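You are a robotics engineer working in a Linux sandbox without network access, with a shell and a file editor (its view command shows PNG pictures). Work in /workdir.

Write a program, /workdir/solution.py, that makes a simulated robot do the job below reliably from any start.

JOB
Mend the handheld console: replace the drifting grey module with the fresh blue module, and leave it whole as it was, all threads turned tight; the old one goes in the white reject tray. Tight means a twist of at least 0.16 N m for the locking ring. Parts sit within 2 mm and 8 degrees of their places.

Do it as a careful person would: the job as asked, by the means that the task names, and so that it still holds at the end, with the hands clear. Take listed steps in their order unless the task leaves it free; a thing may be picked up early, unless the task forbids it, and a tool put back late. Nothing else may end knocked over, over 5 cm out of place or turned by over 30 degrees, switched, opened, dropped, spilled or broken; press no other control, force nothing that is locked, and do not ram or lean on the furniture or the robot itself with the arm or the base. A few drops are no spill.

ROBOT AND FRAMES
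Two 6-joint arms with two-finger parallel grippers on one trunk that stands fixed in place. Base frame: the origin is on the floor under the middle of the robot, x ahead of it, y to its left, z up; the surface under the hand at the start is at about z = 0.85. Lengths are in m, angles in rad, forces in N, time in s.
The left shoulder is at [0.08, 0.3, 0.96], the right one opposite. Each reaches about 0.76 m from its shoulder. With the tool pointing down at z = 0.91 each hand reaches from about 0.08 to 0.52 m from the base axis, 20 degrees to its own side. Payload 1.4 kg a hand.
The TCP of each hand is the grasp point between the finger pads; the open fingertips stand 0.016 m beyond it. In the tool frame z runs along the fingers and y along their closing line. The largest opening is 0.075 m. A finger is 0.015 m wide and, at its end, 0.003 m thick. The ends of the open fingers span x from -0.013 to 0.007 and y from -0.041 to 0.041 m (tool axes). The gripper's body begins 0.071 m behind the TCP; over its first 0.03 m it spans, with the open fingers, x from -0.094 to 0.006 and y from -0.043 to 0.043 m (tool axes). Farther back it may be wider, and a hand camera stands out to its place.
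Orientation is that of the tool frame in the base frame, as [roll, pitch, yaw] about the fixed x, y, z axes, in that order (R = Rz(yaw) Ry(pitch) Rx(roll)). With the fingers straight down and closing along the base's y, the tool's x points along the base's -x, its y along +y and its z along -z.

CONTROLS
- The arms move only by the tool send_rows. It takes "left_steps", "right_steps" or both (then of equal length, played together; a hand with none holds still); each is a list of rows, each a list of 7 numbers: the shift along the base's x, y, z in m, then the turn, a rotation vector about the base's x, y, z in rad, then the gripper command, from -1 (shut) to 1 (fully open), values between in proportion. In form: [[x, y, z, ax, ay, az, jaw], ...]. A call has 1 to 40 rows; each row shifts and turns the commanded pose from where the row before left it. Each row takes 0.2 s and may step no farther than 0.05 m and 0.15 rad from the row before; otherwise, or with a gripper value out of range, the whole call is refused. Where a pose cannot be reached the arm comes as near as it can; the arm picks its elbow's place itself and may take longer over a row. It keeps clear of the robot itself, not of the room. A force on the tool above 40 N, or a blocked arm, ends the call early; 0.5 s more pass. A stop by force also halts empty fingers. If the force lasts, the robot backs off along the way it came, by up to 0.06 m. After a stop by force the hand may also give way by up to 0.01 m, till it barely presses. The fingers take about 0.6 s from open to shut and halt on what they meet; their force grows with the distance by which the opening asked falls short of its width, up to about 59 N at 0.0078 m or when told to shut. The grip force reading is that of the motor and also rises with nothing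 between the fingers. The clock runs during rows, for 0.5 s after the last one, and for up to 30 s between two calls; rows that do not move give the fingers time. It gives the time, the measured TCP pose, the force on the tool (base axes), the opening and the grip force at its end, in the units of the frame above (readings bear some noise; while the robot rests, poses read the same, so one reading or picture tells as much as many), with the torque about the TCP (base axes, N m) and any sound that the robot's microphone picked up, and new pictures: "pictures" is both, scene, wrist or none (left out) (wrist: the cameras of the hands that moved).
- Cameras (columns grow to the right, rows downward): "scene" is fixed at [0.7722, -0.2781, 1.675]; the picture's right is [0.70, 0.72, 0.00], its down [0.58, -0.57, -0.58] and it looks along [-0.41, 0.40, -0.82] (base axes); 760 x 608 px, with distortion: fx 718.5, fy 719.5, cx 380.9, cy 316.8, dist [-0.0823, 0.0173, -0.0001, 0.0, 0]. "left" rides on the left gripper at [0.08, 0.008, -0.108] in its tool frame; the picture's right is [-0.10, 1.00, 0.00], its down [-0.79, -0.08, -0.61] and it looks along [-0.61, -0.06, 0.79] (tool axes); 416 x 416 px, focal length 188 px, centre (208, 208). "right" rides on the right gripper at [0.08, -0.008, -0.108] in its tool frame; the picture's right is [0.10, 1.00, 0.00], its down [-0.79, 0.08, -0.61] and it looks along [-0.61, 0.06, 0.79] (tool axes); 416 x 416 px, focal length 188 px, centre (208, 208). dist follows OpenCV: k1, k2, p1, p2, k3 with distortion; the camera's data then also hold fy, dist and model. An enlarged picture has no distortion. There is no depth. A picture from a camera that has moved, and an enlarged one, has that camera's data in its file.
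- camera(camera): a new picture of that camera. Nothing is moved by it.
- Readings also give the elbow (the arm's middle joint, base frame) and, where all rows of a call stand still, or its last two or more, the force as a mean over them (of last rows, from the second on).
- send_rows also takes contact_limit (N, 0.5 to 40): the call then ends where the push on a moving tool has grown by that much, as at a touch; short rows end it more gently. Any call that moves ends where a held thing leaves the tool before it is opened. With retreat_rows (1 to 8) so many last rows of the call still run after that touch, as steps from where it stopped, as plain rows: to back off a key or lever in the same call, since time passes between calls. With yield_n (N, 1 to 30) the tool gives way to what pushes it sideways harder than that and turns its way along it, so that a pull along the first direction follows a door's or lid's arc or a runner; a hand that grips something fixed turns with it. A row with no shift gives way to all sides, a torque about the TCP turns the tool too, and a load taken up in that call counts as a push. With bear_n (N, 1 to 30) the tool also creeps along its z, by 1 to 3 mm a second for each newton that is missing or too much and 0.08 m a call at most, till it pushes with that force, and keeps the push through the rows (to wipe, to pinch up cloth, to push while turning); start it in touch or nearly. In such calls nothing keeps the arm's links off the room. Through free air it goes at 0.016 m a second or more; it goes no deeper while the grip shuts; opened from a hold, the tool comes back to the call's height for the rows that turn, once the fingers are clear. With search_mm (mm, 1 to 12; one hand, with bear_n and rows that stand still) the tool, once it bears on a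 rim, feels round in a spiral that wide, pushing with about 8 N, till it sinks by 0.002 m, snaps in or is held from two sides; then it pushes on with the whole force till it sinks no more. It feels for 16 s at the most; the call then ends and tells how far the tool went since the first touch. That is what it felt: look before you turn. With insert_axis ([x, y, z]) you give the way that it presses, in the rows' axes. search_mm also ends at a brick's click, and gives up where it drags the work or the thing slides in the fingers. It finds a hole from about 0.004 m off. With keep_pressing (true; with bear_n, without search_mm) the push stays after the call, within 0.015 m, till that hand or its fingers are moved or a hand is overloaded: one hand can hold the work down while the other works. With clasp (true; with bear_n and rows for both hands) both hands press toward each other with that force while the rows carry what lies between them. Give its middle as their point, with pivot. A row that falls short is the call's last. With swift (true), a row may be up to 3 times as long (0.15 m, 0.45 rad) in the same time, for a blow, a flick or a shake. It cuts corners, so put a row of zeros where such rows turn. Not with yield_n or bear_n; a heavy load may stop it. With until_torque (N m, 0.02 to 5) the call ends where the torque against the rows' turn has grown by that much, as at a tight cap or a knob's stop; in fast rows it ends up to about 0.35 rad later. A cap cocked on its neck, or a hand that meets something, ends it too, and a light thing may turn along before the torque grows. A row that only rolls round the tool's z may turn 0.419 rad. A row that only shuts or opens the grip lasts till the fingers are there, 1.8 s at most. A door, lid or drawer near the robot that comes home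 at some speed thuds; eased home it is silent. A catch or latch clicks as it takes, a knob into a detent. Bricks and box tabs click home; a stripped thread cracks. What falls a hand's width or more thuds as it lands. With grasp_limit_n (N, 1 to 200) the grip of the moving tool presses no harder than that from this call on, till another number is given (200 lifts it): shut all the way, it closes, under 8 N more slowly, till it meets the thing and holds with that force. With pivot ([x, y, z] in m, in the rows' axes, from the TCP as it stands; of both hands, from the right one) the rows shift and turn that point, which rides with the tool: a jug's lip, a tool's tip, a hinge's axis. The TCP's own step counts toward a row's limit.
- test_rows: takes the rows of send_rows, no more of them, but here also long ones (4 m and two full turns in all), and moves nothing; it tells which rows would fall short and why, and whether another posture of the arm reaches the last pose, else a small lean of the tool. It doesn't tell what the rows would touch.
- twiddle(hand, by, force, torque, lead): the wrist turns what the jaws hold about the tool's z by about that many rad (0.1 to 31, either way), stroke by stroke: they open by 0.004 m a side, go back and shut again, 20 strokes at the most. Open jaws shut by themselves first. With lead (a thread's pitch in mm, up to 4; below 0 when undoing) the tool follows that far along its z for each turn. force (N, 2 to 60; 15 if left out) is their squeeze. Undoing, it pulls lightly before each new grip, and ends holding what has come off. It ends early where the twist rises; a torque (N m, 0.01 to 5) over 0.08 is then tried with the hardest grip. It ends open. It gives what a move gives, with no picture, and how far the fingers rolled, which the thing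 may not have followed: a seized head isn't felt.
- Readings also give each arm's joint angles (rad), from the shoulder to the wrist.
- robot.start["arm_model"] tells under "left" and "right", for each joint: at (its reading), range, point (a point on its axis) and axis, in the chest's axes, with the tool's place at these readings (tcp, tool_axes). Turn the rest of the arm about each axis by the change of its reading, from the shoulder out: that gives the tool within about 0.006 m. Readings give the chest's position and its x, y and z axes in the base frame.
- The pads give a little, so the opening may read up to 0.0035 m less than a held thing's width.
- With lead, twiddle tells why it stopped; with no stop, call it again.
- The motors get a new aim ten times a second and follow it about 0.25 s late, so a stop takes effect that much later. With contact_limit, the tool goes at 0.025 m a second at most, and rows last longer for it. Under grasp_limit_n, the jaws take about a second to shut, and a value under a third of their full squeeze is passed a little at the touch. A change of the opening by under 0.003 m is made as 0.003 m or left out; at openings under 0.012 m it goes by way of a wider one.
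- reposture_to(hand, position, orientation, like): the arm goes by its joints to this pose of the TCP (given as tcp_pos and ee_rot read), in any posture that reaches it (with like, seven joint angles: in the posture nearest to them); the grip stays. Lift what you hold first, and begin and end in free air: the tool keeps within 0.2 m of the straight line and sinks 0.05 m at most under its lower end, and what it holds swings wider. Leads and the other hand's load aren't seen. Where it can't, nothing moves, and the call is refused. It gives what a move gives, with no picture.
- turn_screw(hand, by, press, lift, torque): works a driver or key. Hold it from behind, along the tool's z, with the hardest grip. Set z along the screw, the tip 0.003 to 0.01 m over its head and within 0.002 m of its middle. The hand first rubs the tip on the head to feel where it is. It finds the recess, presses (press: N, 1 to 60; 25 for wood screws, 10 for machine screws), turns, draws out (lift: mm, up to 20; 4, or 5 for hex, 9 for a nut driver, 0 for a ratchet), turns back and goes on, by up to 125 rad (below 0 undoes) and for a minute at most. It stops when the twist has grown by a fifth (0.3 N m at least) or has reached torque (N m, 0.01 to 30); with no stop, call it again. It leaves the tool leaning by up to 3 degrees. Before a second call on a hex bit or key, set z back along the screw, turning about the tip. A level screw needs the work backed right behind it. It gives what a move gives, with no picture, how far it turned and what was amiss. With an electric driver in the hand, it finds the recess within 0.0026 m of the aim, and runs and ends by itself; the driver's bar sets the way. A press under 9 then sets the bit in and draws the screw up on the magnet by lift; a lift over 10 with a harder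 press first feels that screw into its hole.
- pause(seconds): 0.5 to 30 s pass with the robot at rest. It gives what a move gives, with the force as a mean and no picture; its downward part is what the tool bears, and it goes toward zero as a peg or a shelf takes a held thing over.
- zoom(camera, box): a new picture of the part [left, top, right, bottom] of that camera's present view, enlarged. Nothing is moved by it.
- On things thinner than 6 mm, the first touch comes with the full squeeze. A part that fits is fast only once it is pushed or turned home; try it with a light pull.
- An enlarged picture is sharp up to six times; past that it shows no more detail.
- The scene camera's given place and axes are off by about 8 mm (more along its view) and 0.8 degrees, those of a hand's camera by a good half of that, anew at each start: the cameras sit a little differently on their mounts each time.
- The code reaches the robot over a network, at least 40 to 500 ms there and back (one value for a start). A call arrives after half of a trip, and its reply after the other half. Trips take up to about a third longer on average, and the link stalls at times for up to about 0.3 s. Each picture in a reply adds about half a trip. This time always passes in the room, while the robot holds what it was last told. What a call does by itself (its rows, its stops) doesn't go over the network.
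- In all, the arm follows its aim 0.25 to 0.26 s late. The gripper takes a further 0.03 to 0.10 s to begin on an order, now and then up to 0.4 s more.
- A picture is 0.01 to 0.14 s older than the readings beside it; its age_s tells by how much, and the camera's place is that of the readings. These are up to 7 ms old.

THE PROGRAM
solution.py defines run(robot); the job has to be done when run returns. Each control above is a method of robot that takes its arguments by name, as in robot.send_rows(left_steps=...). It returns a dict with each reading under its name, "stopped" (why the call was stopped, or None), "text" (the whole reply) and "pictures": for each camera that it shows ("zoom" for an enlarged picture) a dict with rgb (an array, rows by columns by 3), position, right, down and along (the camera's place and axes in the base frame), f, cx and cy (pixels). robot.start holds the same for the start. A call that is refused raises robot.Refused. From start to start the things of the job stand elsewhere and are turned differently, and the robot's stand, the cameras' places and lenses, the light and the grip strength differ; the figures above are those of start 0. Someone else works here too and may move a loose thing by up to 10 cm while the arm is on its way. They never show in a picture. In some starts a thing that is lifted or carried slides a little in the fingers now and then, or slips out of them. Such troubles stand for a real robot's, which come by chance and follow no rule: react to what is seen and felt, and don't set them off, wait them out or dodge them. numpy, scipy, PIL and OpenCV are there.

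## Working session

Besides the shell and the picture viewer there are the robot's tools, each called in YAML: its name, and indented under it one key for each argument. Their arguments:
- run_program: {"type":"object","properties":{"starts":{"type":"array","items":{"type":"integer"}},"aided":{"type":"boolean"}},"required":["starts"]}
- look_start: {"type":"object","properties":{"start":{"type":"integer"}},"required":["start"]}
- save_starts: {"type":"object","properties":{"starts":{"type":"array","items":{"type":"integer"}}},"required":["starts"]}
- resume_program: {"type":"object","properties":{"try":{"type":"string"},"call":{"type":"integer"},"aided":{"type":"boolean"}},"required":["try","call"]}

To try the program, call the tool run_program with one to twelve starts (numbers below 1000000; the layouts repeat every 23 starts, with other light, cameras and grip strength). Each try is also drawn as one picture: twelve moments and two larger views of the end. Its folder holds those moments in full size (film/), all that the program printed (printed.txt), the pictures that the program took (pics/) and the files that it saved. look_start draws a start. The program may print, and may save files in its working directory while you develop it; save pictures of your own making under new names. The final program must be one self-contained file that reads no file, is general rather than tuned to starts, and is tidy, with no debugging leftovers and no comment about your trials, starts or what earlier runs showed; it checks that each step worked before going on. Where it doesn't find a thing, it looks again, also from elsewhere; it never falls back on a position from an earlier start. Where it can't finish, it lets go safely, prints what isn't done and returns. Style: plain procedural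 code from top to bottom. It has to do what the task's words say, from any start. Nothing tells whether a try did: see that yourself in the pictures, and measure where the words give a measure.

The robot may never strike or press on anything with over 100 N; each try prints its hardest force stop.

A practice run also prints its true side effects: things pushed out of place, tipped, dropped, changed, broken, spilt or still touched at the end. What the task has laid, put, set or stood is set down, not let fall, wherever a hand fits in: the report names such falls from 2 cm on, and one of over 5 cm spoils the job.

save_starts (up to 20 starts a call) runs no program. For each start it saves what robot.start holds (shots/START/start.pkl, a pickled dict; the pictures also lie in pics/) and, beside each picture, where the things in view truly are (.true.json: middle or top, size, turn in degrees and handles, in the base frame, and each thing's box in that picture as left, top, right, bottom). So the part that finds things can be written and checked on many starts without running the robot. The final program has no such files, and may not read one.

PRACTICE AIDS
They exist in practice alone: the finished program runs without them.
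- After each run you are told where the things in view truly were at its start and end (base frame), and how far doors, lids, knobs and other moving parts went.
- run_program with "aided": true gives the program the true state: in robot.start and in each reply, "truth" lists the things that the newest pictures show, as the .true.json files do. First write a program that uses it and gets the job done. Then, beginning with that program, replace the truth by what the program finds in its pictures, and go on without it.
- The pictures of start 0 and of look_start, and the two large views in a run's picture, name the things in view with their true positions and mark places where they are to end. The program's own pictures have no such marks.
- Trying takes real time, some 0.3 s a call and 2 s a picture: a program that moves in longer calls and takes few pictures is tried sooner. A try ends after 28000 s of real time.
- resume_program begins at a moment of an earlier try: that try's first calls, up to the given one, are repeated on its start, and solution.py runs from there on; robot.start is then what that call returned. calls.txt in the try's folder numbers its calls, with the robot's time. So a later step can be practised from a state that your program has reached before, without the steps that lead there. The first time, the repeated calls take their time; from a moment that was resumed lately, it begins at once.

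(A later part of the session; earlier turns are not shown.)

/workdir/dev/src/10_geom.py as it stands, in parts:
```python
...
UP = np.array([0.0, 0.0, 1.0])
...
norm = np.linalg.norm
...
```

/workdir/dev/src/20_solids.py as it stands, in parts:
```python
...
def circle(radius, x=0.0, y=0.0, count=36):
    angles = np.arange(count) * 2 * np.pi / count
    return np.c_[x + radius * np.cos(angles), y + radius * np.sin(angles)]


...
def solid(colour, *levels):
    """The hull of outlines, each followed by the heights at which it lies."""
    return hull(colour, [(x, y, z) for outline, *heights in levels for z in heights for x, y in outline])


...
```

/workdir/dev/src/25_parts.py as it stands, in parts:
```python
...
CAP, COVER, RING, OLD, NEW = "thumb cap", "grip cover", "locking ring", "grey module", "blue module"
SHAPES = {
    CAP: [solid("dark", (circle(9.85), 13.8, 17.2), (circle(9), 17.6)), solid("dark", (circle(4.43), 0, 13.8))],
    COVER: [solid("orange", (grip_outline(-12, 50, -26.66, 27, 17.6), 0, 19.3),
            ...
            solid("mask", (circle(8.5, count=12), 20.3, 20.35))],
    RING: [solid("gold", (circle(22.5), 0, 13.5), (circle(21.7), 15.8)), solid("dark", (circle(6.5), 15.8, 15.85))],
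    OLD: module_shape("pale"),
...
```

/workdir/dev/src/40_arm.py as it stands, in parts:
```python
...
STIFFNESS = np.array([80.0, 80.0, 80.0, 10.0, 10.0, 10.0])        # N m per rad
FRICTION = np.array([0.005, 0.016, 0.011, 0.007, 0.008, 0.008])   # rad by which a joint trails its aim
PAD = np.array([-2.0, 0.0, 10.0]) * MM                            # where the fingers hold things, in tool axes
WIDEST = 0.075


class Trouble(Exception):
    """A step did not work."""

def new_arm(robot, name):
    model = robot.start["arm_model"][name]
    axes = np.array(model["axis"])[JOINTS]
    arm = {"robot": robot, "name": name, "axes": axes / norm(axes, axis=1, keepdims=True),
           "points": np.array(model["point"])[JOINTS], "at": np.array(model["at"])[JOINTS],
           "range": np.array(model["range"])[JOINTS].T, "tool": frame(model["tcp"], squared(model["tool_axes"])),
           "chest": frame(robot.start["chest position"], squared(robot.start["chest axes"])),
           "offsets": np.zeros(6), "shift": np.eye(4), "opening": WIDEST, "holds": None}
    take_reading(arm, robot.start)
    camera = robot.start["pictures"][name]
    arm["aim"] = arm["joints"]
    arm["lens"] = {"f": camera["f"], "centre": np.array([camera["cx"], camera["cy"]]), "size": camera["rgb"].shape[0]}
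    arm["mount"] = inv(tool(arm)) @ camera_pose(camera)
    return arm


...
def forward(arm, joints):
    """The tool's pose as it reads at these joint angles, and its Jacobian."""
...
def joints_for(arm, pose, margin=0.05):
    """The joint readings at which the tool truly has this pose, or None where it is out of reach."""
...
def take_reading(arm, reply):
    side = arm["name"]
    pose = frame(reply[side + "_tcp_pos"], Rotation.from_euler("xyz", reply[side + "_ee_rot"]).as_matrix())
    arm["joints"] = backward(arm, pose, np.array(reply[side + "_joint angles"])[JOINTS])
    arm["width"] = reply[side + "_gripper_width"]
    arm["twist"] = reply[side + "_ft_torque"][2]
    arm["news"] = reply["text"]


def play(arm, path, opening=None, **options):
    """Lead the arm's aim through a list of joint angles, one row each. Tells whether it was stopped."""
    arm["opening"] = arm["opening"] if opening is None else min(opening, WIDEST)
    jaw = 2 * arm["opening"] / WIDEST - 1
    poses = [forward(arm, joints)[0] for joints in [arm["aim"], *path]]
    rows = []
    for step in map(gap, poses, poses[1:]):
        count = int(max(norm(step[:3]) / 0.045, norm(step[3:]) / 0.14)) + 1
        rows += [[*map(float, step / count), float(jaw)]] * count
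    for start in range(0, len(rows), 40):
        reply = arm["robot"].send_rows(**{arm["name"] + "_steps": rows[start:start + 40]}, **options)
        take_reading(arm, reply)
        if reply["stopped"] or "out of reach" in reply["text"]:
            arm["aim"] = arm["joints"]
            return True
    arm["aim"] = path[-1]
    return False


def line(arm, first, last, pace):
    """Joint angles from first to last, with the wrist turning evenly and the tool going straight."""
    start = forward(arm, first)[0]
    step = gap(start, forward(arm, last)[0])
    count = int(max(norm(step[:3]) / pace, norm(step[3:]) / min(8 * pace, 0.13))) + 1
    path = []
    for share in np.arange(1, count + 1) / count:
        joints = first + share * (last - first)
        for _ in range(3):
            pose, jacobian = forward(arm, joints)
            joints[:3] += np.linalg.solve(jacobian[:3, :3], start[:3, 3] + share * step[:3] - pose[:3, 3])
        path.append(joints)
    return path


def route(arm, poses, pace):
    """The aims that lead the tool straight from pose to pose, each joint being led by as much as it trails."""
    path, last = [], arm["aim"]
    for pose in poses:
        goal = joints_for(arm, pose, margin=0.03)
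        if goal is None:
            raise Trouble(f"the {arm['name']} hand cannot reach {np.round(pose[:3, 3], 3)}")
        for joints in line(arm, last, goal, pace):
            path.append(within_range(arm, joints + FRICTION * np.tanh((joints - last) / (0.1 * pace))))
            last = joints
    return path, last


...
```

```bash
cd /workdir; cp -r dev/src dev/src_v1; python3 - <<'EOF'
import re
p='/workdir/dev/src/25_parts.py'; s=open(p).read()
s=s.replace('''    CAP: [solid("dark", (circle(9.85), 13.8, 17.2), (circle(9), 17.6)), solid("dark", (circle(4.43), 0, 13.8))],''',
'''    CAP: [solid("dark", (circle(9.8), 13.7, 17.1), (circle(8.95), 17.5)), solid("dark", (circle(4.4), 0, 13.7))],''')
s=s.replace('''[solid("gold", (circle(22.5), 0, 13.5), (circle(21.7), 15.8)), solid("dark", (circle(6.5), 15.8, 15.85))]''',
'''[solid("gold", (circle(22.35), 0, 13.4), (circle(21.55), 15.7)), solid("dark", (circle(6.45), 15.7, 15.75))]''')
open(p,'w').write(s)

p='/workdir/dev/src/40_arm.py'; s=open(p).read()
s=s.replace('''WIDEST = 0.075

''','''WIDEST = 0.075

arms = {}

''')
s=s.replace('''           "offsets": np.zeros(6), "shift": np.eye(4), "opening": WIDEST, "holds": None}''',
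'''           "offsets": np.zeros(6), "shift": np.eye(4), "side": 1 if name == "left" else -1,
           "opening": WIDEST, "holds": None, "presses": False}''')
s=s.replace('''    arm["news"] = reply["text"]
''','''    arm["push"] = reply[side + "_ft_force"][2]
''')
a=s.index('def play('); b=s.index('def line(')
s=s[:a]+'''def play(arm, path, opening=None, **options):
    """Lead the arm's aim through a list of joint angles, one row each. A stop slackens both arms."""
    arm["opening"] = arm["opening"] if opening is None else min(opening, WIDEST)
    jaw = 2 * arm["opening"] / WIDEST - 1
    poses = [forward(arm, joints)[0] for joints in [arm["aim"], *path]]
    rows = []
    for step in map(gap, poses, poses[1:]):
        count = int(max(norm(step[:3]) / 0.045, norm(step[3:]) / 0.14)) + 1
        rows += [[*map(float, step / count), float(jaw)]] * count
    arm["news"] = ""
    for start in range(0, len(rows), 40):
        reply = arm["robot"].send_rows(**{arm["name"] + "_steps": rows[start:start + 40]}, **options)
        for other in arms.values():
            if other["presses"] and reply[other["name"] + "_ft_force"][2] < 8:
                other["presses"], other["aim"] = False, other["joints"]
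        take_reading(arm, reply)
        arm["news"] += reply["text"]
        if reply["stopped"] or "out of reach" in reply["text"]:
            arm["aim"] = arm["joints"]
            raise Trouble(reply["stopped"] or f"a pose was out of the {arm['name']} hand's reach")
    arm["aim"] = path[-1]


'''+s[b:]
a=s.index('def route(')
s=s[:a]+'''def reach(arm, pose):
    joints = joints_for(arm, pose, margin=0.03)
    if joints is None:
        raise Trouble(f"the {arm['name']} hand cannot reach {np.round(pose[:3, 3], 3)}")
    return joints


def within_range(arm, joints):
    return np.clip(joints, arm["range"][0] + 0.03, arm["range"][1] - 0.03)


def raised(arm, joints, height):
    """The joint angles with the tool that much higher; at the wrist's limit the hand tips instead."""
    for _ in range(8):
        joints = within_range(arm, joints + np.linalg.solve(forward(arm, joints)[1], np.r_[UP * height / 8, 0, 0, 0]))
    return joints


def steer(arm, goals, pace, opening=None):
    """Lead the aim straight from one set of joint angles to the next, each joint ahead by as much as it trails."""
    path, last = [], arm["aim"]
    for goal in goals:
        for joints in line(arm, last, goal, pace):
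            path.append(within_range(arm, joints + FRICTION * np.tanh((joints - last) / (0.1 * pace))))
            last = joints
    play(arm, path + [last], opening)


def lead(arm, *poses, pace=0.004, opening=None):
    """Lead the aim through poses at which the hand may be touching something."""
    steer(arm, [reach(arm, pose) for pose in poses], pace, opening)


def move(arm, *poses, pace=0.025, opening=None):
    """Go through free air. What the arm ends off its aim is partly drift of the aim, and is allowed for."""
    lead(arm, *poses, pace=pace, opening=opening)
    arm["aim"] = arm["aim"] + 0.4 * (arm["joints"] - arm["aim"])


def loaded(arm, joints, force):
    """The aim at which the finger pads, staying at these joint angles, press with this force."""
    pose, jacobian = forward(arm, joints)
    return within_range(arm, joints + jacobian.T @ np.r_[force, np.cross(pose[:3, :3] @ PAD, force)] / STIFFNESS)


def ramp(first, last, count):
    return list(np.linspace(first, last, count + 1)[1:])


def work(arm, stages):
    """Take the hand through stages of (pose, force, rows), so that at each pose it pushes with that force."""
    path, last, load = [], arm["joints"], arm["aim"] - arm["joints"]
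    for pose, force, count in stages:
        joints = reach(arm, pose)
        aim = loaded(arm, joints, np.array(force, float))
        trail = FRICTION * np.tanh((joints - last) / 0.003)
        path += [within_range(arm, step + trail) for step in ramp(last + load, aim, count)]
        last, load = joints, aim - joints
    play(arm, path + [last + load])


def set_fingers(arm, opening, **options):
    play(arm, [arm["aim"]] * 2, opening, **options)


'''
open(p,'w').write(s)
EOF
python3 - <<'EOF'
import pickle,cv2,numpy as np,glob
print(sorted(glob.glob('/workdir/shots/*')))
ims=[]
for s in (10,12,4,14):
    d=pickle.load(open(f'/workdir/shots/{s}/start.pkl','rb')); ims.append(d['pictures']['scene']['rgb'][:,:,::-1])
cv2.imwrite('/tmp/p.png',np.vstack([np.hstack(ims[:2]),np.hstack(ims[2:])]))
EOF
```

```text
['/workdir/shots/0', '/workdir/shots/1', '/workdir/shots/10', '/workdir/shots/11', '/workdir/shots/12', '/workdir/shots/13', '/workdir/shots/14', '/workdir/shots/15', '/workdir/shots/16', '/workdir/shots/17', '/workdir/shots/18', '/workdir/shots/19', '/workdir/shots/2', '/workdir/shots/23', '/workdir/shots/24', '/workdir/shots/25', '/workdir/shots/26', '/workdir/shots/27', '/workdir/shots/28', '/workdir/shots/29', '/workdir/shots/3', '/workdir/shots/30', '/workdir/shots/31', '/workdir/shots/32', '/workdir/shots/33', '/workdir/shots/34', '/workdir/shots/35', '/workdir/shots/36', '/workdir/shots/37', '/workdir/shots/38', '/workdir/shots/39', '/workdir/shots/4', '/workdir/shots/40', '/workdir/shots/41', '/workdir/shots/42', '/workdir/shots/5', '/workdir/shots/6', '/workdir/shots/7', '/workdir/shots/8', '/workdir/shots/9']
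```

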